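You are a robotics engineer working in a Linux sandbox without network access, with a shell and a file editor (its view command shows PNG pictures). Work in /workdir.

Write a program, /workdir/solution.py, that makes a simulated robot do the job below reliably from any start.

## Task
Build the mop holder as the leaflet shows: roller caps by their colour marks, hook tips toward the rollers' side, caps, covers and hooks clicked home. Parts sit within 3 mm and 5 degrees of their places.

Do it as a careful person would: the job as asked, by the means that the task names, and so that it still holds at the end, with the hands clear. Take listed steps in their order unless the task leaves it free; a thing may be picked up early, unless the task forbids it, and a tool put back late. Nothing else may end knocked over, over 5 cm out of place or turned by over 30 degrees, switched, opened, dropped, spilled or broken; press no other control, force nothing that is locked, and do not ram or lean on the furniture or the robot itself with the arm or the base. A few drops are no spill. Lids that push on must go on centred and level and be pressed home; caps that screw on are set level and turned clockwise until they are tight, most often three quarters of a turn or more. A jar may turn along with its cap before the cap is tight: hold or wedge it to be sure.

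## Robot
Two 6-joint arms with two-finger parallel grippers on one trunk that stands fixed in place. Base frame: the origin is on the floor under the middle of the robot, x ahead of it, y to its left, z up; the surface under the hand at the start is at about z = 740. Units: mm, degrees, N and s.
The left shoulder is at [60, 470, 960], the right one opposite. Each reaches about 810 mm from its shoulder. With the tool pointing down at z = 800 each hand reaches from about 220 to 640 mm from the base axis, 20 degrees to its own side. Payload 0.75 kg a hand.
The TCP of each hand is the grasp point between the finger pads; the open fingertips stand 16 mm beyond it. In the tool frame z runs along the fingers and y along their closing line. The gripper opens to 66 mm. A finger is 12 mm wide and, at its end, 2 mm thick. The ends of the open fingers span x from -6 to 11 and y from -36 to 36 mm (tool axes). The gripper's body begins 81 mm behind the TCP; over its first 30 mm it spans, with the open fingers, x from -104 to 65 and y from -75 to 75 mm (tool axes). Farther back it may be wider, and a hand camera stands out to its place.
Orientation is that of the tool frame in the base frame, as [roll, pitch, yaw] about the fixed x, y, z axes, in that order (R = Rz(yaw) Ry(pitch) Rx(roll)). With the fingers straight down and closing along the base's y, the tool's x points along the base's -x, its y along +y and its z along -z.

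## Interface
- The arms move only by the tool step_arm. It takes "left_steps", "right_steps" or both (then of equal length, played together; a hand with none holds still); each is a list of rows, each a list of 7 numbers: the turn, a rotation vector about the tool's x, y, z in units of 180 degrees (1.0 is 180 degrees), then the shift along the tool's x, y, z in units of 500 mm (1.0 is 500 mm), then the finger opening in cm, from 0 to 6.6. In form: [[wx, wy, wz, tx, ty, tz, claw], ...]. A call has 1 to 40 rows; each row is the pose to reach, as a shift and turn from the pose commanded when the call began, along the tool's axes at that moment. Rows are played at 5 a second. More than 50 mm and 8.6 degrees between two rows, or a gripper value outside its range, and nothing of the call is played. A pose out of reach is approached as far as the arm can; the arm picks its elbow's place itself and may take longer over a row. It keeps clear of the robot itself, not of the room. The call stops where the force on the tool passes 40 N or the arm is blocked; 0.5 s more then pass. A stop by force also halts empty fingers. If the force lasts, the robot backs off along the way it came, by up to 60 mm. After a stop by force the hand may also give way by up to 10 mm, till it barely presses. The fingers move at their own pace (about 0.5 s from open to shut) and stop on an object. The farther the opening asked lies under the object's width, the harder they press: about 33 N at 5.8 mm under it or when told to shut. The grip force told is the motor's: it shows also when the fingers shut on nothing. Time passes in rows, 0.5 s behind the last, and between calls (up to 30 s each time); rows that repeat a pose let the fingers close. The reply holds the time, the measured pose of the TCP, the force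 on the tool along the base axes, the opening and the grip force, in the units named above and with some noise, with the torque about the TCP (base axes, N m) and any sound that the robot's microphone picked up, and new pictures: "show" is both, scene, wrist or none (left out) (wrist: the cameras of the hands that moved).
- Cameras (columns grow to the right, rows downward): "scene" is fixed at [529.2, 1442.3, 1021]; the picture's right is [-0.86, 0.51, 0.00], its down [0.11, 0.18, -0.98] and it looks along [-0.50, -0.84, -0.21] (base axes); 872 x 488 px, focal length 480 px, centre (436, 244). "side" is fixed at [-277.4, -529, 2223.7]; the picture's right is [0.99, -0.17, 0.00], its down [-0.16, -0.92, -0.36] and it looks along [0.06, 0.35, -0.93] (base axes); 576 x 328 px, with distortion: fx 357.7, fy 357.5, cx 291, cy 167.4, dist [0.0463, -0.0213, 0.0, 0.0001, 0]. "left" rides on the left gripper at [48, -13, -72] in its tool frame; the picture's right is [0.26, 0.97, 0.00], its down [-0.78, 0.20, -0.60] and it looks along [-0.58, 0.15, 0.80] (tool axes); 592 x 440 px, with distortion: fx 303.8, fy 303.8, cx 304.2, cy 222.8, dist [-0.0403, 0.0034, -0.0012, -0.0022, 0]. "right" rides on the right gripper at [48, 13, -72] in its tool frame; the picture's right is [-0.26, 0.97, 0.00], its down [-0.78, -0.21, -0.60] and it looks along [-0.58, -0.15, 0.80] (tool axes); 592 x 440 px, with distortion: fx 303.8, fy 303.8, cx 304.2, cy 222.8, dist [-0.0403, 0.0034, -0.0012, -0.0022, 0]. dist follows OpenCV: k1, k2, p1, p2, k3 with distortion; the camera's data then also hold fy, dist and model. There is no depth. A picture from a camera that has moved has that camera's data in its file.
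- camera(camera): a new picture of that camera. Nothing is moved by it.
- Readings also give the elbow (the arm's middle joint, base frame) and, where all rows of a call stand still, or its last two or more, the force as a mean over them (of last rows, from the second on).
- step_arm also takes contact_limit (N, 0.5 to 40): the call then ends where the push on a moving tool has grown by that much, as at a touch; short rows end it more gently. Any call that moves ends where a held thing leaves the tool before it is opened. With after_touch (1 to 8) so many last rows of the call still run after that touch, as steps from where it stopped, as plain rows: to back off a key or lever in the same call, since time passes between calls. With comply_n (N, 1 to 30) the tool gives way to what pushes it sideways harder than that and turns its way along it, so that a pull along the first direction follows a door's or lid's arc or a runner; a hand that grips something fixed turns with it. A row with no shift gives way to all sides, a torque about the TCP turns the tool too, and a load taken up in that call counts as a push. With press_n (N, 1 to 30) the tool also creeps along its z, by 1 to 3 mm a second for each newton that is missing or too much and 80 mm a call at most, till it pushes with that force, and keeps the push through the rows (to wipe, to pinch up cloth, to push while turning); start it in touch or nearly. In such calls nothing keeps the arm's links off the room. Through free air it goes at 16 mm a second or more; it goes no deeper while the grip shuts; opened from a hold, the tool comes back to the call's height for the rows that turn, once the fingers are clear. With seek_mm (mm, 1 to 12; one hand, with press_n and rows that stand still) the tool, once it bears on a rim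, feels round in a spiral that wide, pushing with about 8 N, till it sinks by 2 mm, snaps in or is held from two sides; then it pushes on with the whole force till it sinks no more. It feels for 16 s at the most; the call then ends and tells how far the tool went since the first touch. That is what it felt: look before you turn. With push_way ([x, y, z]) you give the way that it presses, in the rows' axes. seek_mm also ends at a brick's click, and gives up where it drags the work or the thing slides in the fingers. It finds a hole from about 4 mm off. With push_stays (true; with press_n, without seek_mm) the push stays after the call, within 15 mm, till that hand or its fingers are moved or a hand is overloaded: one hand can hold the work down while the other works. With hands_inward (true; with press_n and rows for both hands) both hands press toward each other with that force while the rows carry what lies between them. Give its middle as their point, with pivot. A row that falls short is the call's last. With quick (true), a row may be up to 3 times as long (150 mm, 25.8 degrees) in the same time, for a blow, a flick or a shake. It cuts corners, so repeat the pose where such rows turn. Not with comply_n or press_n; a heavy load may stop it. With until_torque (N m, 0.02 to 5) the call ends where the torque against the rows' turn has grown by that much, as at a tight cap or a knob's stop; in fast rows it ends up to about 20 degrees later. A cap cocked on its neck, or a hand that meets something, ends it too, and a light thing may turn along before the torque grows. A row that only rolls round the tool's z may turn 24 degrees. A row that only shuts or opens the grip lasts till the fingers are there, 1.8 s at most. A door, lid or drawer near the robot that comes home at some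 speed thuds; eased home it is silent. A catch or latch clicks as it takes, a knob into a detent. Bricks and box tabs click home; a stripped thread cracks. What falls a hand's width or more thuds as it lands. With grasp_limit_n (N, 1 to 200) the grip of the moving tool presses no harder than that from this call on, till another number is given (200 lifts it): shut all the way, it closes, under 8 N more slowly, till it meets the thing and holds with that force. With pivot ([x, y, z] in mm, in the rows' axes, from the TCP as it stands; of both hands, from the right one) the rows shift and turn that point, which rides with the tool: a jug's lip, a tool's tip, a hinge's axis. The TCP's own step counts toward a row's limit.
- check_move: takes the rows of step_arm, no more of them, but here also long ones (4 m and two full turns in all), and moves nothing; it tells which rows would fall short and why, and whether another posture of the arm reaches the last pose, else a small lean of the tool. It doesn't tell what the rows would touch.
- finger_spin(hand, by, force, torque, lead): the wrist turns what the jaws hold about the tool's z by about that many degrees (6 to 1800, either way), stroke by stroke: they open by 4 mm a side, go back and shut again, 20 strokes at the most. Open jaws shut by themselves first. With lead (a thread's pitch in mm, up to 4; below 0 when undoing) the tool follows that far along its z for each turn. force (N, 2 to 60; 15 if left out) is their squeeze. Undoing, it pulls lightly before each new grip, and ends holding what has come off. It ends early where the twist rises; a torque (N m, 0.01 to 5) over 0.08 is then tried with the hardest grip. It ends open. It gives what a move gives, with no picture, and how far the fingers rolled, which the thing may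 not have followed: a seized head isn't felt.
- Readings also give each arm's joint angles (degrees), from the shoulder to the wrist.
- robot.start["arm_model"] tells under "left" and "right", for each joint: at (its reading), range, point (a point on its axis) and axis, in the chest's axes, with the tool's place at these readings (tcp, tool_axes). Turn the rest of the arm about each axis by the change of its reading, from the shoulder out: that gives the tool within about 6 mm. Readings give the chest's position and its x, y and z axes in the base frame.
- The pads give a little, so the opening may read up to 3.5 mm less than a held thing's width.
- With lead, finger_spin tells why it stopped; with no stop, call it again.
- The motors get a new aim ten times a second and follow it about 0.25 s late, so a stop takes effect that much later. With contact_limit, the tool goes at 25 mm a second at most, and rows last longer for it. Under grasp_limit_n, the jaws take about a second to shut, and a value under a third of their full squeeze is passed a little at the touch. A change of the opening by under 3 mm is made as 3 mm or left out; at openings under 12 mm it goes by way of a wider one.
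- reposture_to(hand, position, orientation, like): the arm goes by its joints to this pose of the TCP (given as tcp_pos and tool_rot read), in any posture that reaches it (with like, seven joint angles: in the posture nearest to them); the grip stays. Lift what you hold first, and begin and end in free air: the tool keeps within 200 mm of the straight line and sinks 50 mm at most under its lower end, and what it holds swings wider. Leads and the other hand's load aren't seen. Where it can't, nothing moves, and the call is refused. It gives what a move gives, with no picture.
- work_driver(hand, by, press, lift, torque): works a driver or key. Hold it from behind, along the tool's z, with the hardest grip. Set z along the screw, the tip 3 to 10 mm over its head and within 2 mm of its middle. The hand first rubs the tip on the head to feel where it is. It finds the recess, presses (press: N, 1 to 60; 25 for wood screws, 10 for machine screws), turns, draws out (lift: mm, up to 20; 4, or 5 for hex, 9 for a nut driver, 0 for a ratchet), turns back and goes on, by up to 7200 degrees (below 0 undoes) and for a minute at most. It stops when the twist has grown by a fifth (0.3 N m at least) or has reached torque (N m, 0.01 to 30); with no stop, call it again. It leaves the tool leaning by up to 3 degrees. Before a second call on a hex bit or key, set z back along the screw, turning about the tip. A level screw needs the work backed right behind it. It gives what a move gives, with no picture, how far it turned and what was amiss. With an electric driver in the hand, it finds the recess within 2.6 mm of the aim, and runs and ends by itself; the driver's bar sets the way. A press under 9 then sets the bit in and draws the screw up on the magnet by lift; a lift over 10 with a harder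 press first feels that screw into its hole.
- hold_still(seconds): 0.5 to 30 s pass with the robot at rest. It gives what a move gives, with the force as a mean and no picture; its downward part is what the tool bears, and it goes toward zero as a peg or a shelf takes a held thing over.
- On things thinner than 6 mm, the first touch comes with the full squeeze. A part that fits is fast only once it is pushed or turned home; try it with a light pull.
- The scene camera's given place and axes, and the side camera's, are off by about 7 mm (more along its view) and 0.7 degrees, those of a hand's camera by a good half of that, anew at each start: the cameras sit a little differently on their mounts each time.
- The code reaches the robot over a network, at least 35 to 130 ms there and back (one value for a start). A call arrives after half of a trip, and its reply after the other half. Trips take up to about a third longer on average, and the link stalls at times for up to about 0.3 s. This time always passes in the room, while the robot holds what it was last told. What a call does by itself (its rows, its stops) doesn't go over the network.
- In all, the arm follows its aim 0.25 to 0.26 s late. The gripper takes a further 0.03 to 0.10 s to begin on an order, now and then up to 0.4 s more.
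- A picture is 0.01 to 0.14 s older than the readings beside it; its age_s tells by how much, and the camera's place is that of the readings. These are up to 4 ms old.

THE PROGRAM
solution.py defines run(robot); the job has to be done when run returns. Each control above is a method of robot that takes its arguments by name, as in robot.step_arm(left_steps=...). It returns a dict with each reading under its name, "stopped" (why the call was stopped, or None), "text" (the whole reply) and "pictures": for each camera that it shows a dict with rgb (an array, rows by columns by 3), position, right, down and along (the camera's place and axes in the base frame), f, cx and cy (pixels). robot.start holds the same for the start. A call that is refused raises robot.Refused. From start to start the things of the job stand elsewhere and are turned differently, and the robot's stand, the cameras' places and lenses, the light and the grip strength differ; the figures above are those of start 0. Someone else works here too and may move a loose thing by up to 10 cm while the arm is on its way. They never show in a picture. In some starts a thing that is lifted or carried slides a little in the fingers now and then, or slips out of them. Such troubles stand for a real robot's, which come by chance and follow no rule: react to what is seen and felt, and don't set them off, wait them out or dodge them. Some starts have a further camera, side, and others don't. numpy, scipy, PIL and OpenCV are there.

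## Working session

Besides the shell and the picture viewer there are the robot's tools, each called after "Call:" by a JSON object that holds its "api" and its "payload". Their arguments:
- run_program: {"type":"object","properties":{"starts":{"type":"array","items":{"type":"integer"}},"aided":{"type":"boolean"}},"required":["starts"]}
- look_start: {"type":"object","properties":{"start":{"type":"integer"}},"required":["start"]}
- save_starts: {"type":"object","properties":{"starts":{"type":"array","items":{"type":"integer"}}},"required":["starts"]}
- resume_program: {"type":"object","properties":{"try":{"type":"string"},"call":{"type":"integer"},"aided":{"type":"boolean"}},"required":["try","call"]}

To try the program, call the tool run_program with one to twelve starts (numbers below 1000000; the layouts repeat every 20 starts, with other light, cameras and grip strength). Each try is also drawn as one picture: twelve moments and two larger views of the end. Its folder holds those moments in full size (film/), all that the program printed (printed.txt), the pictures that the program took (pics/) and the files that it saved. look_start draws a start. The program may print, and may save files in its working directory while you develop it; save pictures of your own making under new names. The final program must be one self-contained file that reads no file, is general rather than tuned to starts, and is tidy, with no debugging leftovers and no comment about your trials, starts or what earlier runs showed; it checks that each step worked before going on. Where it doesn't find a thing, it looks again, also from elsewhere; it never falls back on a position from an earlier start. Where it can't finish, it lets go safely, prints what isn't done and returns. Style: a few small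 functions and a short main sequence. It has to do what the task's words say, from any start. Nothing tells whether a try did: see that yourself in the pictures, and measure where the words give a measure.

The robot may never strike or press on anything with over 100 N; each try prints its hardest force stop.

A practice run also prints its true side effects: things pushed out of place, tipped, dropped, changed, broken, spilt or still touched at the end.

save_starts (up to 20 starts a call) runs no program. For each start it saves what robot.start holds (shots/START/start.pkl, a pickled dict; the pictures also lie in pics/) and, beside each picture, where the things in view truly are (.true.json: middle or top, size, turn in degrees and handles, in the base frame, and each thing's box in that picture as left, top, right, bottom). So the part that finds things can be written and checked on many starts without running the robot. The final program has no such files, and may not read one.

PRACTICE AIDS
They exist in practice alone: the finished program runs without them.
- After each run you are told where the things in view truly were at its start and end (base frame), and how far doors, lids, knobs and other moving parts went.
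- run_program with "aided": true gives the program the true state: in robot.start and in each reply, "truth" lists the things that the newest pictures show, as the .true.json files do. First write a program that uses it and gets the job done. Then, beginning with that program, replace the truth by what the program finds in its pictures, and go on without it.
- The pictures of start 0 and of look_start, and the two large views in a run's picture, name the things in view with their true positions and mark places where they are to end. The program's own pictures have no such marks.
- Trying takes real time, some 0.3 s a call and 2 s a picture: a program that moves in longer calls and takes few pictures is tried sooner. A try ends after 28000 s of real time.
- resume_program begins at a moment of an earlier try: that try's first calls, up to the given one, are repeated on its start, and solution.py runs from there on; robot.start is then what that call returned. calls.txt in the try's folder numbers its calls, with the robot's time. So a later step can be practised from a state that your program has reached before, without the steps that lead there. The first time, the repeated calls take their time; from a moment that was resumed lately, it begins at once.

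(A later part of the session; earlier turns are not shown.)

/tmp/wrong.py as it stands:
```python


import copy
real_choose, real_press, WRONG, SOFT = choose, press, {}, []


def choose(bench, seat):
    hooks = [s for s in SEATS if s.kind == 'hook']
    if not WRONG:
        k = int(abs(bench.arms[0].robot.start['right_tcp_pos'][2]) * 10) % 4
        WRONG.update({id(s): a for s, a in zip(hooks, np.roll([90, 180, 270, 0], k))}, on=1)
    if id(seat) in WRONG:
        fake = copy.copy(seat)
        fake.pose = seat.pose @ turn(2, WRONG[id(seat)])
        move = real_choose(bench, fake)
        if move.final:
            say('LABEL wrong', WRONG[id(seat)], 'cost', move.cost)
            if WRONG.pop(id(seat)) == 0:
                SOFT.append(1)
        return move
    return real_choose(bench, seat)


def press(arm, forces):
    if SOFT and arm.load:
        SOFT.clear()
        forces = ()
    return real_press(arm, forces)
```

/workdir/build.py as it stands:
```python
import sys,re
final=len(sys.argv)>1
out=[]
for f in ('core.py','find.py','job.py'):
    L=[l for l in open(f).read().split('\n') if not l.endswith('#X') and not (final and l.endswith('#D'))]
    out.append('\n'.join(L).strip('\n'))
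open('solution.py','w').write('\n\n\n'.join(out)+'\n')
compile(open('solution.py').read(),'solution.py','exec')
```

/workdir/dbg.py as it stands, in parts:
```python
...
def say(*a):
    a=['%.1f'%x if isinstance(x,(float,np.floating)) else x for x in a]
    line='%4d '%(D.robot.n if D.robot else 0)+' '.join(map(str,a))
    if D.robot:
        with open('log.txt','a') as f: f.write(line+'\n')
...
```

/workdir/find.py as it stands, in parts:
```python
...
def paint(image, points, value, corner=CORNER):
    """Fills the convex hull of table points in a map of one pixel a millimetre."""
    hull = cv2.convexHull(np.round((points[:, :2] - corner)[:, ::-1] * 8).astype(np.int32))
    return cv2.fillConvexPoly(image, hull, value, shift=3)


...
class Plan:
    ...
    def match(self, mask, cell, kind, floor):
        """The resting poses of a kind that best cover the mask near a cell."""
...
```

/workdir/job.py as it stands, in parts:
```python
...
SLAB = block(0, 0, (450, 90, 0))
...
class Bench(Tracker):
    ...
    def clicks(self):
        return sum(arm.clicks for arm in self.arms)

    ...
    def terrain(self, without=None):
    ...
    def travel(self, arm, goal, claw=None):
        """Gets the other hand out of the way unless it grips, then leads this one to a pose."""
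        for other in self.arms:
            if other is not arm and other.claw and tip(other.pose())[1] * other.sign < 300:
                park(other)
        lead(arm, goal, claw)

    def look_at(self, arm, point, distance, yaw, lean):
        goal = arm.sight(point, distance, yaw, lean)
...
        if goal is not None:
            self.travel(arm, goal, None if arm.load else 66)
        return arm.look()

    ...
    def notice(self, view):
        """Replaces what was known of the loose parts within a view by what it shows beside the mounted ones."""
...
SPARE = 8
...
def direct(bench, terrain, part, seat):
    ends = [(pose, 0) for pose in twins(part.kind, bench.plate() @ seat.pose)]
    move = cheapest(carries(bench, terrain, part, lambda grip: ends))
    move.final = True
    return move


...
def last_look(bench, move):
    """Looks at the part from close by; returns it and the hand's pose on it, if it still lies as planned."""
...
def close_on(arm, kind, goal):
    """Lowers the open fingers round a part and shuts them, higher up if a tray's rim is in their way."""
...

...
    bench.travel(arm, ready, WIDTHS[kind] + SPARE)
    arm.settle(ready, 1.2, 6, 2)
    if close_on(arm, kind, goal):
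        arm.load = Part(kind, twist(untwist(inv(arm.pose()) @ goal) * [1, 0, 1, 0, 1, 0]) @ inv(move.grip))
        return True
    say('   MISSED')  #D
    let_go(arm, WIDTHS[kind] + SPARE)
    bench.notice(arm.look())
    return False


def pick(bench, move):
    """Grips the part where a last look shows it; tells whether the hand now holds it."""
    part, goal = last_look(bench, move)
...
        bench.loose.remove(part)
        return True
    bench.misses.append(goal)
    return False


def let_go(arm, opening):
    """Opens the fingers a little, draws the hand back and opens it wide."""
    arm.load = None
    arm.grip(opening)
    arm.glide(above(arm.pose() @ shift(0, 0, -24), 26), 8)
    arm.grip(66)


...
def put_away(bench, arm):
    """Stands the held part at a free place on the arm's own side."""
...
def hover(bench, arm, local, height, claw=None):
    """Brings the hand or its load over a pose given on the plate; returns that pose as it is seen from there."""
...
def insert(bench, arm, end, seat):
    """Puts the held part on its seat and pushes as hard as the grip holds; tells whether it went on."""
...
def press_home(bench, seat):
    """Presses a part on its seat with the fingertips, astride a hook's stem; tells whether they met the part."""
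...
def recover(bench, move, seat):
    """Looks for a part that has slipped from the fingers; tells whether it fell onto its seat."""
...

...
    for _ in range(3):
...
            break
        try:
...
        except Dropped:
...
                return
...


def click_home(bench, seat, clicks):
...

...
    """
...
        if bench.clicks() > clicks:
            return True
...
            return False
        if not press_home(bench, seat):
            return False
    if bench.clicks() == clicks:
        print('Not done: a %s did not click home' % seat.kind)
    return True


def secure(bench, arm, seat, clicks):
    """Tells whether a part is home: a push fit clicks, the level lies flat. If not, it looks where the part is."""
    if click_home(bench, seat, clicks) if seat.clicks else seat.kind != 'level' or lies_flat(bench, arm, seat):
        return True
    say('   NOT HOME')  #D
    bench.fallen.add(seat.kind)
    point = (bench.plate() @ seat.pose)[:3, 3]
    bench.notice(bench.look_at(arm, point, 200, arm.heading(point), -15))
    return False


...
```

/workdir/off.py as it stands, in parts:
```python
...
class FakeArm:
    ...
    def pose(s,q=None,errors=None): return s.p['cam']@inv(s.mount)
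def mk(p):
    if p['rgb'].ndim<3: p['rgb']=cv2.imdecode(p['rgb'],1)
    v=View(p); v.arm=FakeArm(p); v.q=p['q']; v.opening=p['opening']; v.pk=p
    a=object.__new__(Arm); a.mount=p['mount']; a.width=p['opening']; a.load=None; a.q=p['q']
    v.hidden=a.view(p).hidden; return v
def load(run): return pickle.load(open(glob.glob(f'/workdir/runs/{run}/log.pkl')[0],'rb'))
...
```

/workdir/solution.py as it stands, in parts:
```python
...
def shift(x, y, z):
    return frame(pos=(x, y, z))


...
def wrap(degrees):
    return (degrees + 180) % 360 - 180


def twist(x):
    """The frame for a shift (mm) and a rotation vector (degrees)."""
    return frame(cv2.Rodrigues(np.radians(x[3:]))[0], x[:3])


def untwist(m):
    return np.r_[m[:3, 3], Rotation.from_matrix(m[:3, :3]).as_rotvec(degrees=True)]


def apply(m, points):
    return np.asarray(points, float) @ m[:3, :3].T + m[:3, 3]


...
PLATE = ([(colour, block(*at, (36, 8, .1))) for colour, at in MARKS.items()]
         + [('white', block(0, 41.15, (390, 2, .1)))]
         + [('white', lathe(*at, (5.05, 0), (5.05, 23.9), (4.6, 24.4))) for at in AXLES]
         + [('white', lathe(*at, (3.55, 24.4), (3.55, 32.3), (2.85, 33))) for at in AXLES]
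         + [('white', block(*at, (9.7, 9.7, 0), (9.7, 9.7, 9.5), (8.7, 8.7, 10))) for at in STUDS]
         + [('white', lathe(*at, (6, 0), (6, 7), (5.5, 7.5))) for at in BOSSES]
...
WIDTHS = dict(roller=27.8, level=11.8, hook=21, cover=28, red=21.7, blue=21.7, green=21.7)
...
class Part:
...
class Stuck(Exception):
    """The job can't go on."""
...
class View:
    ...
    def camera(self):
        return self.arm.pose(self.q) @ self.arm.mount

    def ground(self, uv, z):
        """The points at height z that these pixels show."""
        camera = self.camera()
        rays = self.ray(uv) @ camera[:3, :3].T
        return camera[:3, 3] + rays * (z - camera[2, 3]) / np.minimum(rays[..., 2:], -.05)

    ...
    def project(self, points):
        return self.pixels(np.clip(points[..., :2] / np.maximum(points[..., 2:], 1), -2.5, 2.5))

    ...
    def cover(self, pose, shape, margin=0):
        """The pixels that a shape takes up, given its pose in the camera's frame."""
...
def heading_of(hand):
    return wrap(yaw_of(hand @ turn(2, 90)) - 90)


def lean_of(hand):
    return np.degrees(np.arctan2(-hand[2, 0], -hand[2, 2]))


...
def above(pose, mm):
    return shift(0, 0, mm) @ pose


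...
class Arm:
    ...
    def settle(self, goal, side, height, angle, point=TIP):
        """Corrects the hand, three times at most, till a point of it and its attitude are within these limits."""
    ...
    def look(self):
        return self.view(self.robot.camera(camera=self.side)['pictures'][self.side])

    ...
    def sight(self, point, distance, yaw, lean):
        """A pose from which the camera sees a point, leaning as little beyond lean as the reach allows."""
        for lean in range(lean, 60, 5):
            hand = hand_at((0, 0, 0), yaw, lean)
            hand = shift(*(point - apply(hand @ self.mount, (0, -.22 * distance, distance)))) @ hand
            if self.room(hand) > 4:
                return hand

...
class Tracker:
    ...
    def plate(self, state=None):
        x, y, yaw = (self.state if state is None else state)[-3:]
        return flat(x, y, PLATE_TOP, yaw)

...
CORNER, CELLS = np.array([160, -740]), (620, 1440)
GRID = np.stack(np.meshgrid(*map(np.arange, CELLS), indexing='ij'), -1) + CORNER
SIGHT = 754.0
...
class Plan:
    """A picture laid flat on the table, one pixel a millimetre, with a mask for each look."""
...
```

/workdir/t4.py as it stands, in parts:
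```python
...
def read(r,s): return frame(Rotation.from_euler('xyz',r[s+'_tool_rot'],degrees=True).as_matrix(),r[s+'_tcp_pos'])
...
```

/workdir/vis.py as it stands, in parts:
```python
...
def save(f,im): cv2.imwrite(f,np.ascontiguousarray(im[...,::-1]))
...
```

```bash
cd /workdir && cp bak/solution_final_046.py solution.py; for d in runs/049*; do echo $d; cat $d/printed.txt; grep -h "LABEL\|NOT HOME\|BLOCKED\|MISSED\|DROPPED\|SEATED\|SIGHT\|STOPPED\|TWIST\|not there\|no move\|PRESS HOME\|RESULT hook" $d/log.txt | cut -c1-110; done
```

```text
runs/049_start2004
Not done, as no hook was found within reach: hook, hook, hook, hook, cover, cover
 163    SEATED? 70 0.93 [-0.5 -0.5 -0.4 -0.2  0.5  0.1]
 701 LABEL wrong 270 cost 6.3
 733    SEATED? 67 0.39 0.32 0.34 0.64 [ -0.   -0.    0.4   0.7   0.1 -89.8]
 736    SEATED? 58 0.79 0.50 0.51 0.77 [-0.3 -0.2  0.1  3.5  0.8 -0.1]
 741    PRESS HOME right 26.5 lean 0.0
 745 STOPPED right stopped in row 4 (right hand): the force on the tool passed its limit at 44 N (the readings
 753    SEATED? 72 0.43 0.35 0.34 0.67 [ -0.2  -0.2   1.3   0.7   0.3 -89.8]
 756    SEATED? 84 0.73 0.47 0.51 0.79 [ -0.4  -0.1   1.5   0.6   0.3 -90. ]
 756    NOT HOME
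 781    BLOCKED
 803    BLOCKED
 822    BLOCKED
 845    SEATED? 74 0.45 0.40 0.42 0.73 [  0.4   0.    1.2   0.7   0.7 -89.9]
 848    SEATED? 79 0.73 0.46 0.52 0.77 [ -0.1  -0.4   0.9   0.6   0.9 -90.1]
 893    BLOCKED
 908 STOPPED right stopped in row 2 (right hand): the force on the tool passed its limit at 40 N (the readings
 913    BLOCKED
 942    BLOCKED
 965    SEATED? 74 0.51 0.41 0.40 0.73 [  0.   -0.1   1.5   0.7   0.5 -90. ]
 968    SEATED? 79 0.67 0.41 0.51 0.76 [ -0.1  -0.3   1.4   0.9   0.9 -90.2]
1016 STOPPED right stopped in row 17 (right hand): the force on the tool passed its limit at 40 N (the reading
1020    BLOCKED
1042    BLOCKED
1062    BLOCKED
1083    SEATED? 85 0.49 0.44 0.41 0.81 [ -0.2  -0.4   1.4  -0.1   0.  -89.8]
1086    SEATED? 79 0.59 0.37 0.46 0.72 [ -0.1  -0.3   1.5   0.8   0.6 -89.9]
1109    not there
1137    BLOCKED
1155    BLOCKED
1178    BLOCKED
1203    SEATED? 83 0.61 0.39 0.43 0.78 [  0.1  -0.1   1.9   0.7   0.1 -90. ]
1206    SEATED? 86 0.47 0.38 0.59 0.75 [  0.4  -0.3   1.6   1.    0.6 -90.1]
1248 STOPPED right None [597.9 -20.  776.9]
1255 STOPPED right None [609.5 -14.9 775. ]
1259 STOPPED right None [611.8 -13.8 775.5]
1265 STOPPED right None [609.7 -15.4 774.6]
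1267    BLOCKED
1269 STOPPED right None [607.6 -18.8 787. ]
1275 STOPPED right None [587.7  -8.2 807.7]
1278 STOPPED right None [596.5 -14.  794.6]
1282 STOPPED right None [599.5 -19.  781. ]
1285 STOPPED right None [599.1 -22.3 763.6]
1287 STOPPED right None [599.7 -24.2 759.3]
1290 STOPPED right None [602.3 -22.8 759. ]
1292 STOPPED right None [601.1 -24.6 758.9]
1300    SEATED? 87 0.52 0.40 0.43 0.76 [ -0.5  -0.    1.5   0.7   0.3 -89.9]
1300    SIGHT [627.3  -5.5 760. ] 130 -0.7 10 (np.float64(12.646834280991243), np.float64(45.00000000000001))
1303    SEATED? 77 0.23 0.21 0.47 0.67 [  0.    0.1   1.5   0.6  -0.5 -90. ]
1303    NOT HOME
1349 no move for hook
1353 no move for hook
1355 no move for hook
1357 no move for hook
1359 no move for hook
1361 no move for hook
1363 no move for hook
1365 no move for hook
1367 no move for hook
1369 no move for hook
1394 no move for hook
1397 no move for hook
1399 no move for hook
1401 no move for hook
1403 no move for hook
1405 no move for hook
1407 no move for hook
1409 no move for hook
1411 no move for hook
1413 no move for hook
1415 no move for hook
1417 no move for hook
1419 no move for hook
1421 no move for hook
1423 no move for hook
1425 no move for hook
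1427 no move for hook
1429 no move for hook
1431 no move for hook
1433 no move for hook
1435 no move for hook
1437 no move for hook
1439 no move for hook
1441 no move for hook
1443 no move for hook
1445 no move for hook
1447 no move for hook
1449 no move for hook
1451 no move for hook
1453 no move for hook
1455 no move for hook
1457 no move for hook
1459 no move for hook
1461 no move for hook
1463 no move for hook
1465 no move for hook
1467 no move for hook
1469 no move for hook
1471 no move for hook
1473 no move for hook
1475 no move for hook
1477 no move for hook
1479 no move for hook
1481 no move for hook
1483 no move for hook
1485 no move for hook
1487 no move for hook
1489 no move for hook
1491 no move for hook
1493 no move for hook
1495 no move for hook
1497 no move for hook
1499 no move for hook
1501 no move for hook
1503 no move for hook
1505 no move for hook
1507 no move for hook
1509 no move for hook
1511 no move for hook
1513 no move for hook
1515 no move for hook
1517 no move for hook
1519 no move for hook
1521 no move for hook
1523 no move for hook
1525 no move for hook
1527 no move for hook
1529 no move for hook
1531 no move for hook
1533 no move for hook
1535 no move for hook
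1537 no move for hook
1539 no move for hook
1541 no move for hook
1543 no move for hook
1545 no move for hook
1547 no move for hook
1549 no move for hook
1551 no move for hook
1553 no move for hook
1555 no move for hook
1557 no move for hook
1559 no move for hook
1561 no move for hook
1563 no move for hook
1565 no move for hook
1567 no move for hook
1569 no move for hook
1571 no move for hook
1573 no move for hook
1575 no move for hook
1577 no move for hook
1579 no move for hook
1581 no move for hook
1583 no move for hook
1585 no move for hook
runs/049_start2006
Not done, as no hook was found within reach: hook, hook, hook, cover, cover
 138    SEATED? 65 0.87 [-0.3 -0.1 -0.5 -0.2 -0.1 -0. ]
 251    not there
 564 LABEL wrong 0 cost 8.6
 600    SEATED? 50 0.61 0.42 0.37 0.39 [ 0.2 -0.2  1.1 -0.2  1.3 -0.1]
 613    PRESS HOME right 1.3 lean 0.0
 620    RESULT hook ok
 620 LABEL wrong 90 cost 14.7
 652    SEATED? 57 0.51 0.63 0.46 0.38 [-0.1 -0.  -0.1  0.6 -0.3 90.1]
 655    SEATED? 91 0.85 0.88 0.60 0.53 [-0.4  0.6  0.8  1.  -0.2 90. ]
 655    NOT HOME
 739    SEATED? 54 0.29 0.57 0.34 0.27 [ 0.1  0.   0.7  0.  -0.8 90.1]
 742    SEATED? 74 0.61 0.72 0.42 0.40 [-0.6  0.4  1.1  1.  -0.2 90. ]
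 742    NOT HOME
 747    not there
 832    SEATED? 61 0.37 0.62 0.35 0.30 [ 0.2 -0.3  1.9  0.2 -0.3 90.1]
 835    SEATED? 73 0.54 0.68 0.35 0.35 [ 0.  -0.2  2.1  0.7 -0.4 89.9]
 835    NOT HOME
 838 no move for hook
 841 no move for hook
 843 no move for hook
 845 no move for hook
 847 no move for hook
 849 no move for hook
 851 no move for hook
 853 no move for hook
 855 no move for hook
 857 no move for hook
 862    not there
 864    not there
 864 no move for hook
 867 no move for hook
 871    not there
 871 no move for hook
 873 no move for hook
 875 no move for hook
 877 no move for hook
 879 no move for hook
 881 no move for hook
 883 no move for hook
 885 no move for hook
 887 no move for hook
 889 no move for hook
 891 no move for hook
 893 no move for hook
 895 no move for hook
 897 no move for hook
 899 no move for hook
 901 no move for hook
 903 no move for hook
 905 no move for hook
 907 no move for hook
 909 no move for hook
 911 no move for hook
 913 no move for hook
 915 no move for hook
 917 no move for hook
 921    not there
 923    not there
 925    not there
 925 no move for hook
 927 no move for hook
 929 no move for hook
 931 no move for hook
 933 no move for hook
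 935 no move for hook
 937 no move for hook
 939 no move for hook
 941 no move for hook
 943 no move for hook
 945 no move for hook
 947 no move for hook
 949 no move for hook
 951 no move for hook
 953 no move for hook
 955 no move for hook
 957 no move for hook
 959 no move for hook
 961 no move for hook
 963 no move for hook
 965 no move for hook
 969    not there
 969 no move for hook
 974    not there
 974 no move for hook
 977 no move for hook
 981    not there
 981 no move for hook
 983 no move for hook
 985 no move for hook
 987 no move for hook
 989 no move for hook
 991 no move for hook
 993 no move for hook
 995 no move for hook
 997 no move for hook
 999 no move for hook
1001 no move for hook
1003 no move for hook
1005 no move for hook
1007 no move for hook
1009 no move for hook
1011 no move for hook
1013 no move for hook
1015 no move for hook
1017 no move for hook
1019 no move for hook
1021 no move for hook
1023 no move for hook
1025 no move for hook
1027 no move for hook
1031    not there
1031 no move for hook
1033 no move for hook
1035 no move for hook
1037 no move for hook
1039 no move for hook
1041 no move for hook
1043 no move for hook
1045 no move for hook
1047 no move for hook
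1049 no move for hook
1051 no move for hook
1053 no move for hook
1055 no move for hook
1057 no move for hook
1059 no move for hook
1061 no move for hook
1063 no move for hook
1065 no move for hook
1067 no move for hook
1069 no move for hook
1071 no move for hook
1073 no move for hook
1078    not there
1082    not there
1082 no move for hook
1084 no move for hook
1088    not there
1088 no move for hook
1090 no move for hook
1092 no move for hook
1094 no move for hook
1096 no move for hook
1098 no move for hook
1100 no move for hook
1102 no move for hook
1104 no move for hook
1106 no move for hook
1108 no move for hook
1110 no move for hook
1112 no move for hook
1114 no move for hook
1116 no move for hook
1118 no move for hook
1120 no move for hook
1122 no move for hook
1124 no move for hook
1126 no move for hook
1128 no move for hook
1130 no move for hook
1132 no move for hook
1134 no move for hook
1152    MISSED
1156 no move for hook
1158 no move for hook
1160 no move for hook
1162 no move for hook
1164 no move for hook
1166 no move for hook
1168 no move for hook
1170 no move for hook
1172 no move for hook
1174 no move for hook
1176 no move for hook
1178 no move for hook
1180 no move for hook
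1182 no move for hook
1187    not there
1187 no move for hook
1190 no move for hook
1192 no move for hook
1194 no move for hook
1196 no move for hook
1198 no move for hook
1200 no move for hook
1202 no move for hook
1220 STOPPED left None [268.9  25.9 811.3]
1231 STOPPED left None [279.3   5.6 766.3]
1237 STOPPED left None [279.7   2.  751.6]
1285    SEATED? 34 0.13 0.30 0.19 0.34 [ -0.8  -1.1   0.3  -7.8  -1.9 -89.8]
1288    SEATED? 16 0.07 0.15 0.03 0.07 [-0.   0.1  0.1 -2.3 -1.1 90. ]
1288    NOT HOME
1291 no move for hook
1293 no move for hook
1295 no move for hook
1297 no move for hook
1299 no move for hook
1301 no move for hook
1303 no move for hook
1305 no move for hook
1307 no move for hook
1309 no move for hook
1311 no move for hook
1313 no move for hook
1315 no move for hook
1317 no move for hook
1319 no move for hook
1321 no move for hook
1323 no move for hook
1325 no move for hook
1327 no move for hook
1329 no move for hook
1331 no move for hook
1333 no move for hook
1335 no move for hook
1337 no move for hook
1339 no move for hook
1341 no move for hook
1343 no move for hook
1345 no move for hook
1347 no move for hook
1349 no move for hook
1351 no move for hook
1353 no move for hook
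1355 no move for hook
1357 no move for hook
1359 no move for hook
1361 no move for hook
1363 no move for hook
1365 no move for hook
1367 no move for hook
1369 no move for hook
1371 no move for hook
1373 no move for hook
1375 no move for hook
1377 no move for hook
1379 no move for hook
1381 no move for hook
1383 no move for hook
1385 no move for hook
1387 no move for hook
1389 no move for hook
1391 no move for hook
1393 no move for hook
1395 no move for hook
1397 no move for hook
1399 no move for hook
1401 no move for hook
1403 no move for hook
1405 no move for hook
1407 no move for hook
1409 no move for hook
1411 no move for hook
1413 no move for hook
1415 no move for hook
1417 no move for hook
1419 no move for hook
1421 no move for hook
1423 no move for hook
1425 no move for hook
1427 no move for hook
1429 no move for hook
1431 no move for hook
1433 no move for hook
1435 no move for hook
1437 no move for hook
1439 no move for hook
1441 no move for hook
1443 no move for hook
1445 no move for hook
1447 no move for hook
1449 no move for hook
1451 no move for hook
1453 no move for hook
1455 no move for hook
1457 no move for hook
1459 no move for hook
1461 no move for hook
1463 no move for hook
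1465 no move for hook
1467 no move for hook
1469 no move for hook
1471 no move for hook
1473 no move for hook
1475 no move for hook
1477 no move for hook
1479 no move for hook
1481 no move for hook
runs/049_start2009
Not done, as no hook was found within reach: hook, hook, cover, cover
 148    SEATED? 62 0.82 [-0.2 -0.1 -0.2  0.7  0.2 -0.1]
 677 LABEL wrong 270 cost 5.7
 714    SEATED? 70 0.52 0.42 0.43 0.71 [  0.3  -0.2  -0.    0.1   0.1 -90. ]
 717    SEATED? 83 0.54 0.48 0.74 0.82 [  0.1  -0.3  -0.1   1.3  -0.8 -90.1]
 717    NOT HOME
 764    BLOCKED
 783    BLOCKED
 808    BLOCKED
 826    SEATED? 45 0.38 0.39 0.51 0.43 [   0.4    0.1    1.4    0.    -4.2 -179.9]
 829    SEATED? 87 0.48 0.42 0.67 0.84 [  0.4   0.    1.7   0.7   0.  -90. ]
 878    BLOCKED
 894    BLOCKED
 906    BLOCKED
 922    SEATED? 62 0.52 0.48 0.41 0.69 [ -0.2   0.1   1.3  -0.5  -0.3 -90. ]
 925    SEATED? 79 0.50 0.38 0.55 0.75 [  0.3   0.2   1.6   1.4  -0.8 -90. ]
 928    not there
 973 STOPPED right stopped in row 1 (right hand): the force on the tool passed its limit at 40 N (the readings
 978    BLOCKED
 993    BLOCKED
1007    BLOCKED
1027    SEATED? 70 0.50 0.42 0.43 0.70 [  0.    0.1   0.9  -0.6  -0.7 -89.8]
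1030    SEATED? 84 0.52 0.45 0.64 0.79 [  0.6   0.3   1.4   2.   -1.3 -89.9]
1080    BLOCKED
1097    BLOCKED
1114    BLOCKED
1134    SEATED? 59 0.38 0.39 0.39 0.64 [ -0.    0.6   2.1  -1.8   5.5 -89.9]
1137    SEATED? 64 0.45 0.37 0.52 0.60 [  0.1   0.6   2.   -1.1   4.1 -89.9]
1187    BLOCKED
1206    BLOCKED
1223    BLOCKED
1245    SEATED? 62 0.37 0.34 0.45 0.61 [ -0.3   0.3   1.4  -0.   -0.5 -90. ]
1248    SEATED? 80 0.53 0.48 0.68 0.78 [  0.    0.6   1.    0.6  -2.  -90.1]
1296 STOPPED right stopped in row 12 (right hand): the force on the tool passed its limit at 40 N (the reading
1301    BLOCKED
1319    BLOCKED
1335    BLOCKED
1350    SEATED? 7 0.07 0.04 0.00 0.00 [-0.2  0.   0.6  0.3 -3.5  0. ]
1353    SEATED? 1 0.00 0.00 0.00 0.01 [  0.    0.    0.    0.3   0.2 -90. ]
1387    RESULT hook ok
1408 LABEL wrong 0 cost 4.7
1441    SEATED? 60 0.60 0.41 0.36 0.38 [-0.1  0.4  0.8 -0.6  0.2 -0.1]
1453    PRESS HOME right 0.9 lean 0.0
1460    RESULT hook ok
1462    not there
1464    not there
1464 no move for hook
1466 no move for hook
1468 no move for hook
1470 no move for hook
1472 no move for hook
1474 no move for hook
1476 no move for hook
1478 no move for hook
1480 no move for hook
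1502 LABEL wrong 90 cost 5.2
1536    SEATED? 47 0.52 0.53 0.64 0.51 [  -0.1    0.3    0.7   -3.5   -1.8 -179.8]
1539    SEATED? 43 0.39 0.43 0.38 0.38 [ 0.4  0.2  1.5 -0.4  0.6 90. ]
1539    NOT HOME
1542 no move for hook
1544 no move for hook
1546 no move for hook
1548 no move for hook
1550 no move for hook
1552 no move for hook
1554 no move for hook
1556 no move for hook
1558 no move for hook
1560 no move for hook
1562 no move for hook
1564 no move for hook
1566 no move for hook
1568 no move for hook
1570 no move for hook
1572 no move for hook
1574 no move for hook
1576 no move for hook
1578 no move for hook
1580 no move for hook
1582 no move for hook
1584 no move for hook
1586 no move for hook
1588 no move for hook
1590 no move for hook
1592 no move for hook
1594 no move for hook
1596 no move for hook
1598 no move for hook
1600 no move for hook
1602 no move for hook
1604 no move for hook
1606 no move for hook
1608 no move for hook
1610 no move for hook
1612 no move for hook
1614 no move for hook
1616 no move for hook
1618 no move for hook
1620 no move for hook
1622 no move for hook
1624 no move for hook
1626 no move for hook
1628 no move for hook
1630 no move for hook
1632 no move for hook
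1634 no move for hook
1636 no move for hook
1638 no move for hook
1640 no move for hook
1642 no move for hook
1644 no move for hook
1646 no move for hook
1648 no move for hook
1650 no move for hook
1652 no move for hook
1654 no move for hook
1656 no move for hook
1658 no move for hook
1660 no move for hook
1662 no move for hook
1664 no move for hook
1666 no move for hook
1668 no move for hook
1670 no move for hook
1672 no move for hook
1674 no move for hook
1676 no move for hook
1678 no move for hook
1680 no move for hook
1682 no move for hook
1684 no move for hook
1686 no move for hook
1688 no move for hook
1690 no move for hook
1692 no move for hook
1694 no move for hook
1696 no move for hook
1698 no move for hook
1700 no move for hook
1702 no move for hook
1704 no move for hook
1706 no move for hook
1708 no move for hook
1710 no move for hook
1712 no move for hook
1714 no move for hook
1716 no move for hook
1718 no move for hook
1720 no move for hook
1722 no move for hook
1724 no move for hook
1726 no move for hook
1728 no move for hook
1730 no move for hook
1732 no move for hook
runs/049_start2011
Not done, as no hook could be mounted: hook, hook, hook, hook, cover, cover
 103    SEATED? 66 0.88 [ 0.   0.1 -0.4  0.3 -0.3 -0. ]
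 506    PRESS HOME right 0.8 lean 9.0
 620 LABEL wrong 180 cost 3.6
 658    SEATED? 46 0.36 0.33 0.55 0.39 [   0.5    0.1    1.5   -1.1   -0.3 -179.9]
 661    SEATED? 59 0.60 0.50 0.81 0.51 [   0.6    0.1    1.4    0.4   -0.8 -179.8]
 661    NOT HOME
 722    SEATED? 29 0.25 0.19 0.36 0.27 [   0.2    0.2    1.     0.4   -2.  -180. ]
 725    SEATED? 59 0.52 0.51 0.80 0.55 [  -0.1    0.1    0.9    0.    -2.2 -179.9]
 725    NOT HOME
 730    not there
 798    BLOCKED
 833    SEATED? 23 0.19 0.19 0.30 0.20 [  0.4   0.4   1.4  -2.    0.6 179.9]
 836    NOT HOME
 841    not there
 841 no move for hook
 843 no move for hook
 845 no move for hook
 847 no move for hook
 849 no move for hook
 851 no move for hook
 853 no move for hook
 855 no move for hook
 857 no move for hook
 893 STOPPED left stopped in row 1 (left hand): the force on the tool passed its limit at 40 N (the readings a
 911 STOPPED left stopped in row 5 (left hand): the force on the tool passed its limit at 44 N (the readings a
 920    SEATED? 17 0.14 0.19 0.20 0.17 [   0.3   -0.5   -0.6   -5.1   -0.5 -179.9]
 923    SEATED? 45 0.50 0.35 0.61 0.35 [   0.5    0.2   -0.4   -0.3    2.  -179.9]
 923    NOT HOME
 928    not there
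 928 no move for hook
 931 no move for hook
 933 no move for hook
 935 no move for hook
 937 no move for hook
 939 no move for hook
 941 no move for hook
 943 no move for hook
 949 STOPPED left stopped in row 5 (left hand): the force on the tool passed its limit at 49 N (the readings a
 950    MISSED
 956    not there
 958    not there
 958 no move for hook
 960 no move for hook
 962 no move for hook
 964 no move for hook
 966 no move for hook
 968 no move for hook
 970 no move for hook
 972 no move for hook
 974 no move for hook
 976 no move for hook
 978 no move for hook
 980 no move for hook
 982 no move for hook
 984 no move for hook
 986 no move for hook
 988 no move for hook
 990 no move for hook
 992 no move for hook
 994 no move for hook
 996 no move for hook
 998 no move for hook
1000 no move for hook
1002 no move for hook
1004 no move for hook
1010 STOPPED left stopped in row 5 (left hand): the force on the tool passed its limit at 45 N (the readings a
1011    MISSED
1017    not there
1019    not there
1019 no move for hook
1021 no move for hook
1023 no move for hook
1025 no move for hook
1027 no move for hook
1029 no move for hook
1031 no move for hook
1033 no move for hook
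1035 no move for hook
1037 no move for hook
1039 no move for hook
1041 no move for hook
1043 no move for hook
1045 no move for hook
1047 no move for hook
1049 no move for hook
1051 no move for hook
1053 no move for hook
1055 no move for hook
1057 no move for hook
1059 no move for hook
1061 no move for hook
1063 no move for hook
1065 no move for hook
1071 STOPPED left stopped in row 5 (left hand): the force on the tool passed its limit at 49 N (the readings a
1072    MISSED
1078    not there
1081    not there
1084    not there
1086    not there
1088    not there
1093 STOPPED left stopped in row 5 (left hand): the force on the tool passed its limit at 50 N (the readings a
1094    MISSED
1100    not there
1100 no move for hook
1102 no move for hook
1104 no move for hook
1106 no move for hook
1108 no move for hook
1110 no move for hook
1112 no move for hook
1114 no move for hook
1116 no move for hook
1118 no move for hook
1120 no move for hook
1122 no move for hook
1124 no move for hook
1126 no move for hook
1128 no move for hook
1130 no move for hook
1132 no move for hook
1134 no move for hook
1136 no move for hook
1138 no move for hook
1140 no move for hook
1142 no move for hook
1144 no move for hook
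1146 no move for hook
1150    not there
1150 no move for hook
1152 no move for hook
1154 no move for hook
1156 no move for hook
1158 no move for hook
1160 no move for hook
1162 no move for hook
1164 no move for hook
1166 no move for hook
1168 no move for hook
1170 no move for hook
1172 no move for hook
1174 no move for hook
1176 no move for hook
1178 no move for hook
1180 no move for hook
1182 no move for hook
1184 no move for hook
1186 no move for hook
1188 no move for hook
1190 no move for hook
1192 no move for hook
1194 no move for hook
1196 no move for hook
1200    not there
1202    not there
1202 no move for hook
1204 no move for hook
1206 no move for hook
1208 no move for hook
1210 no move for hook
1212 no move for hook
1214 no move for hook
1216 no move for hook
1218 no move for hook
1220 no move for hook
1222 no move for hook
1224 no move for hook
1226 no move for hook
1228 no move for hook
1230 no move for hook
1232 no move for hook
1234 no move for hook
1236 no move for hook
1238 no move for hook
1240 no move for hook
1242 no move for hook
1244 no move for hook
1246 no move for hook
1248 no move for hook
1254 STOPPED left stopped in row 5 (left hand): the force on the tool passed its limit at 45 N (the readings a
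1255    MISSED
```

```bash
cd /workdir && cmp solution.py bak/solution_final_046.py && cp bak/job_046.py job.py && python3 - <<'E'
s=open('job.py').read()
old=s[s.index('def pick(bench, move):'):s.index('def let_go(')]
new='''def grasp(bench, move, goal):
    """Grips the part with the hand at this pose; tells whether the hand now holds it."""
    arm, kind, ready = move.arm, move.part.kind, above(goal @ shift(0, 0, -22), 8)
    bench.travel(arm, ready, WIDTHS[kind] + SPARE)
    arm.settle(ready, 1.2, 6, 2)
    if close_on(arm, kind, goal):
        arm.load = Part(kind, twist(untwist(inv(arm.pose()) @ goal) * [1, 0, 1, 0, 1, 0]) @ inv(move.grip))
        return True
    say('   MISSED')  #D
    let_go(arm, WIDTHS[kind] + SPARE)
    bench.notice(arm.look())
    return False


def pick(bench, move):
    """Grips the part where a last look shows it; tells whether the hand now holds it."""
    part, goal = last_look(bench, move)
    if part and grasp(bench, move, goal):
        bench.loose.remove(part)
        return True
    bench.misses.append(goal)
    return False


'''
s=s.replace(old,new)
old=s[s.index('def click_home('):s.index('def secure(')]
new='''def take_off(bench, seat):
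    """Lifts a part off its seat and puts it away, to be looked at afresh."""
    for _ in range(3):
        move = direct(bench, bench.terrain(), Part(seat.kind, bench.plate() @ seat.pose), seat)
        say('   TAKE OFF', move.cost)  #D
        if not move.arm:
            break
        try:
            if grasp(bench, move, hover(bench, move.arm, seat.pose @ move.grip, 45, 66)):
                return put_away(bench, move.arm)
        except Dropped:
            if not recover(bench, move, seat):
                return
        bench.misses.append(move.start @ move.grip)
    raise Stuck('a %s neither clicks home nor comes off' % seat.kind)


def click_home(bench, seat, clicks):
    """Presses a seated part till it is heard to click; tells False if it is no longer on its seat.

    A hook that withstands a firm press is not forced but taken off, as it may face the wrong way.
    """
    for presses in range(4):
        if bench.clicks() > clicks:
            return True
        if presses and seat.kind == 'hook':
            take_off(bench, seat)
            return False
        if not press_home(bench, seat):
            return False
    if bench.clicks() == clicks:
        print('Not done: a %s did not click home' % seat.kind)
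    return True


'''
s=s.replace(old,new)
s=s.replace('''        goal = arm.sight(point, distance, yaw, lean)
''','''        goal = arm.sight(point, distance, yaw, lean)
        if goal is None or abs(wrap(heading_of(goal) - yaw)) > 1: say('   SIGHT', point, distance, yaw, lean, None if goal is None else np.array([heading_of(goal), lean_of(goal)]))  #D
''')
open('job.py','w').write(s)
E
cat > /tmp/hp.py <<'E'
import sys; sys.path.insert(0,'/workdir')
from job import *
from off import *
out=[]
for run,lo,hi in (('049_start2004',756,760),('049_start2006',655,660),('049_start2006',835,838),('049_start2011',661,665),('049_start2011',923,928),('049_start2009',717,721)):
    S=[(k,p) for k,p in load(run)[1] if lo<=k<=hi and 'floor' in p][:1]
    for k,p in S:
        v=mk(p); trays,plate,placed=p['floor']
        v.hidden|=v.cover(inv(v.camera())@plate,[(l,q) for l,q in PLATE+placed if l!='black'],4)
        pl=Plan(v,{'hook'})
        uv=v.project(apply(inv(pl.camera),np.dstack([GRID,np.full(CELLS,SIGHT)]))).astype(np.float32)
        rgb=cv2.remap(v.rgb,uv,None,cv2.INTER_LINEAR)
        c=np.round(v.ground(np.array([[304,156.]]),752)[0,:2]-CORNER).astype(int); sl=np.s_[max(c[0]-70,0):max(c[0]-70,0)+140,c[1]-70:c[1]+70]
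        a=(255*(rgb[sl]/255.)**.7).astype(np.uint8); b=a.copy(); b[pl.masks['slate'][sl]]=(255,0,255); b[~pl.seen[sl]]=0
        out.append(cv2.resize(np.vstack([a,b]),None,fx=2,fy=2,interpolation=cv2.INTER_NEAREST))
save('/workdir/v/a.png',np.hstack(out))
E
python3 /tmp/hp.py
```

```text
(no output)
```

View /workdir/v/a.png

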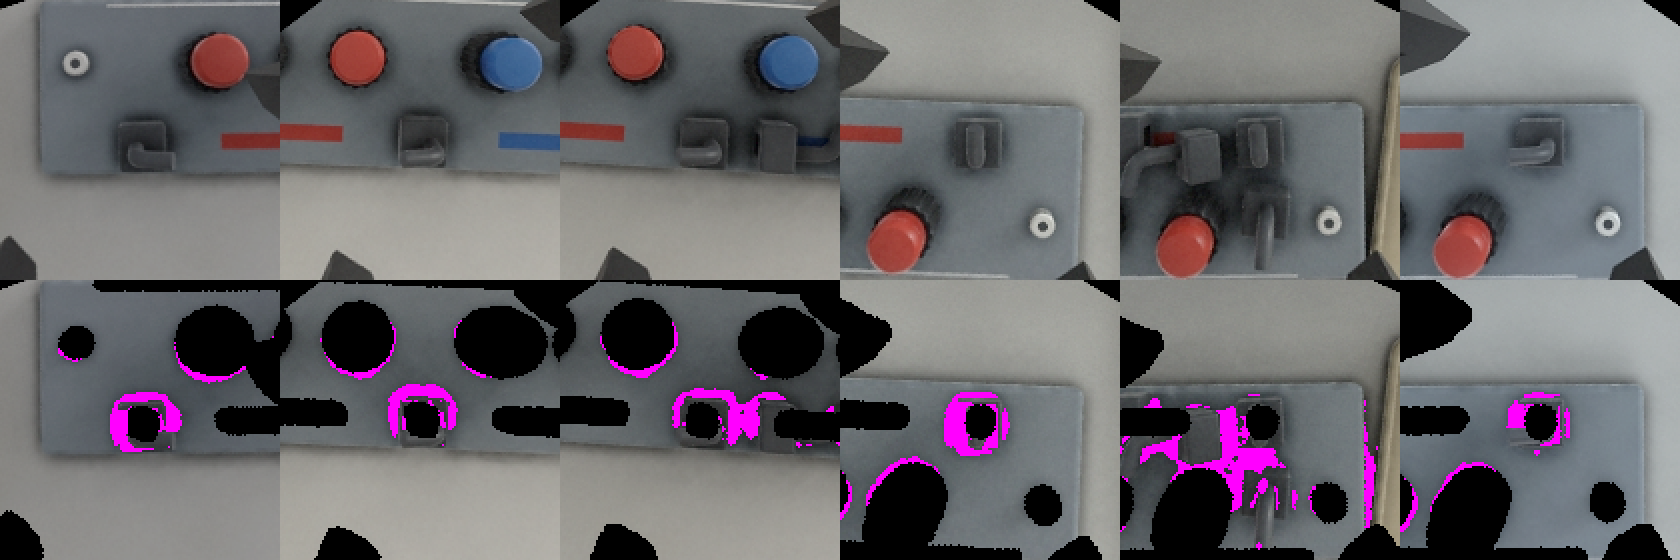

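```bash
cd /workdir && python3 - <<'E'
import glob,re,collections
n=0;C=collections.Counter()
for d in sorted(glob.glob('runs/0[23]*_start*')):
    try: L=open(d+'/log.txt').read().split('\n')
    except: continue
    if sum('RESULT' in l for l in L)<10: continue
    n+=1;cur=None
    for l in L:
        m=re.match(r' *\d+ (hook|cover|red|blue|green|roller|level) \[',l)
        if m: cur=(m[1],'FINAL' in l)
        if 'DROPPED' in l: print(d[5:],cur,l[:50])
print(n)
E
cat > /tmp/hp2.py <<'E'
import sys; sys.path.insert(0,'/workdir')
from job import *
from off import *
out=[]
for run,lo,hi in (('049_start2004',756,760),('049_start2006',655,660),('049_start2006',835,838),('049_start2011',661,665),('049_start2011',923,928),('049_start2009',717,721)):
    for k,p in [(k,p) for k,p in load(run)[1] if lo<=k<=hi and 'floor' in p][:1]:
        v=mk(p); trays,plate,placed=p['floor']
        uv=v.project(apply(inv(v.camera()),np.dstack([GRID,np.full(CELLS,SIGHT)]))).astype(np.float32)
        rgb=cv2.remap(v.smooth,uv,None,cv2.INTER_LINEAR)+8
        tint=np.log(rgb[...,::2]/rgb[...,1:2])-v.arm.cast; cool=cv2.blur(tint[...,1]-tint[...,0],(3,3))
        c=np.round(v.ground(np.array([[304,156.]]),752)[0,:2]-CORNER).astype(int); sl=np.s_[max(c[0]-70,0):max(c[0]-70,0)+140,c[1]-70:c[1]+70]
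        slab=paint(np.zeros(CELLS,np.uint8),apply(plate,SLAB),1)>0
        print(np.round(100*np.percentile(cool[sl][slab[sl]],[10,25,50,75])))
        a=np.clip(cool[sl]*500+80,0,255).astype(np.uint8)
        out.append(cv2.resize(np.dstack([a]*3),None,fx=2,fy=2,interpolation=cv2.INTER_NEAREST))
save('/workdir/v/a.png',np.hstack(out))
E
python3 /tmp/hp2.py
```

```text
030_start135 ('level', True)   97 DROPPED [ 413.  -128.6  770.8]
030_start135 ('roller', True)  118 DROPPED [394.1  74.8 801.4]
030_start135 ('roller', True)  182 DROPPED [399.5  80.6 812.8]
030_start135 ('roller', True)  313 DROPPED [407.5 -89.7 801.4]
030_start135 ('red', True)  585 DROPPED [407.2 136.9 815.4]
030_start135 ('blue', True)  717 DROPPED [395.6 -87.4 799.6]
030_start135 ('green', True)  929 DROPPED [ 394.7 -205.7  795.9]
030_start135 ('hook', True)  993 DROPPED [336.4  83.9 815.4]
030_start135 ('hook', True) 1261 DROPPED [414.5  41.4 773.1]
030_start141 ('roller', True)  122 DROPPED [385.1 161.5 801.6]
030_start141 ('roller', True)  141 DROPPED [385.  114.7 801.4]
030_start141 ('roller', True)  202 DROPPED [357.6 209.1 815. ]
030_start141 ('roller', True)  308 DROPPED [385.7 -69.1 808.5]
030_start141 ('red', True)  473 DROPPED [374.5 156.  798.8]
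030_start141 ('red', True)  510 DROPPED [399.4 203.2 814.9]
030_start141 ('blue', True)  567 DROPPED [369.   45.2 799.2]
030_start141 ('hook', True)  803 DROPPED [341.  202.7 775.9]
030_start141 ('hook', True) 1107 DROPPED [ 386.5 -208.6  815.3]
030_start141 ('cover', True) 2070 DROPPED [386.6 222.9 768.3]
030_start141 ('cover', True) 2148 DROPPED [ 377.9 -195.5  815.5]
70
[-6. 12. 16. 18.]
[ 0. 12. 16. 18.]
[-1. 11. 16. 18.]
[-26.  13.  16.  17.]
[ 0. 11. 16. 18.]
[-24.  13.  16.  17.]
```

View /workdir/v/a.png

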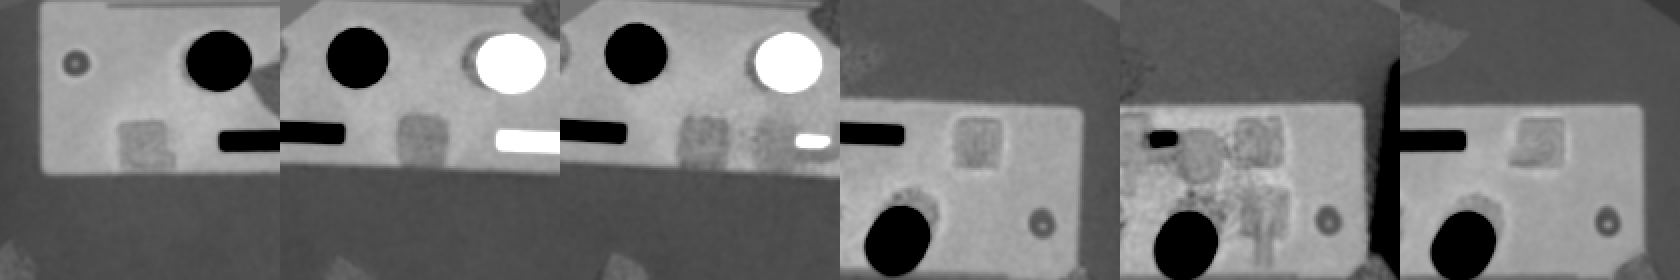

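```bash
cd /workdir && python3 build.py && cat /tmp/wrong.py >> solution.py && python3 -c "import solution"
```

```text
(no output)
```

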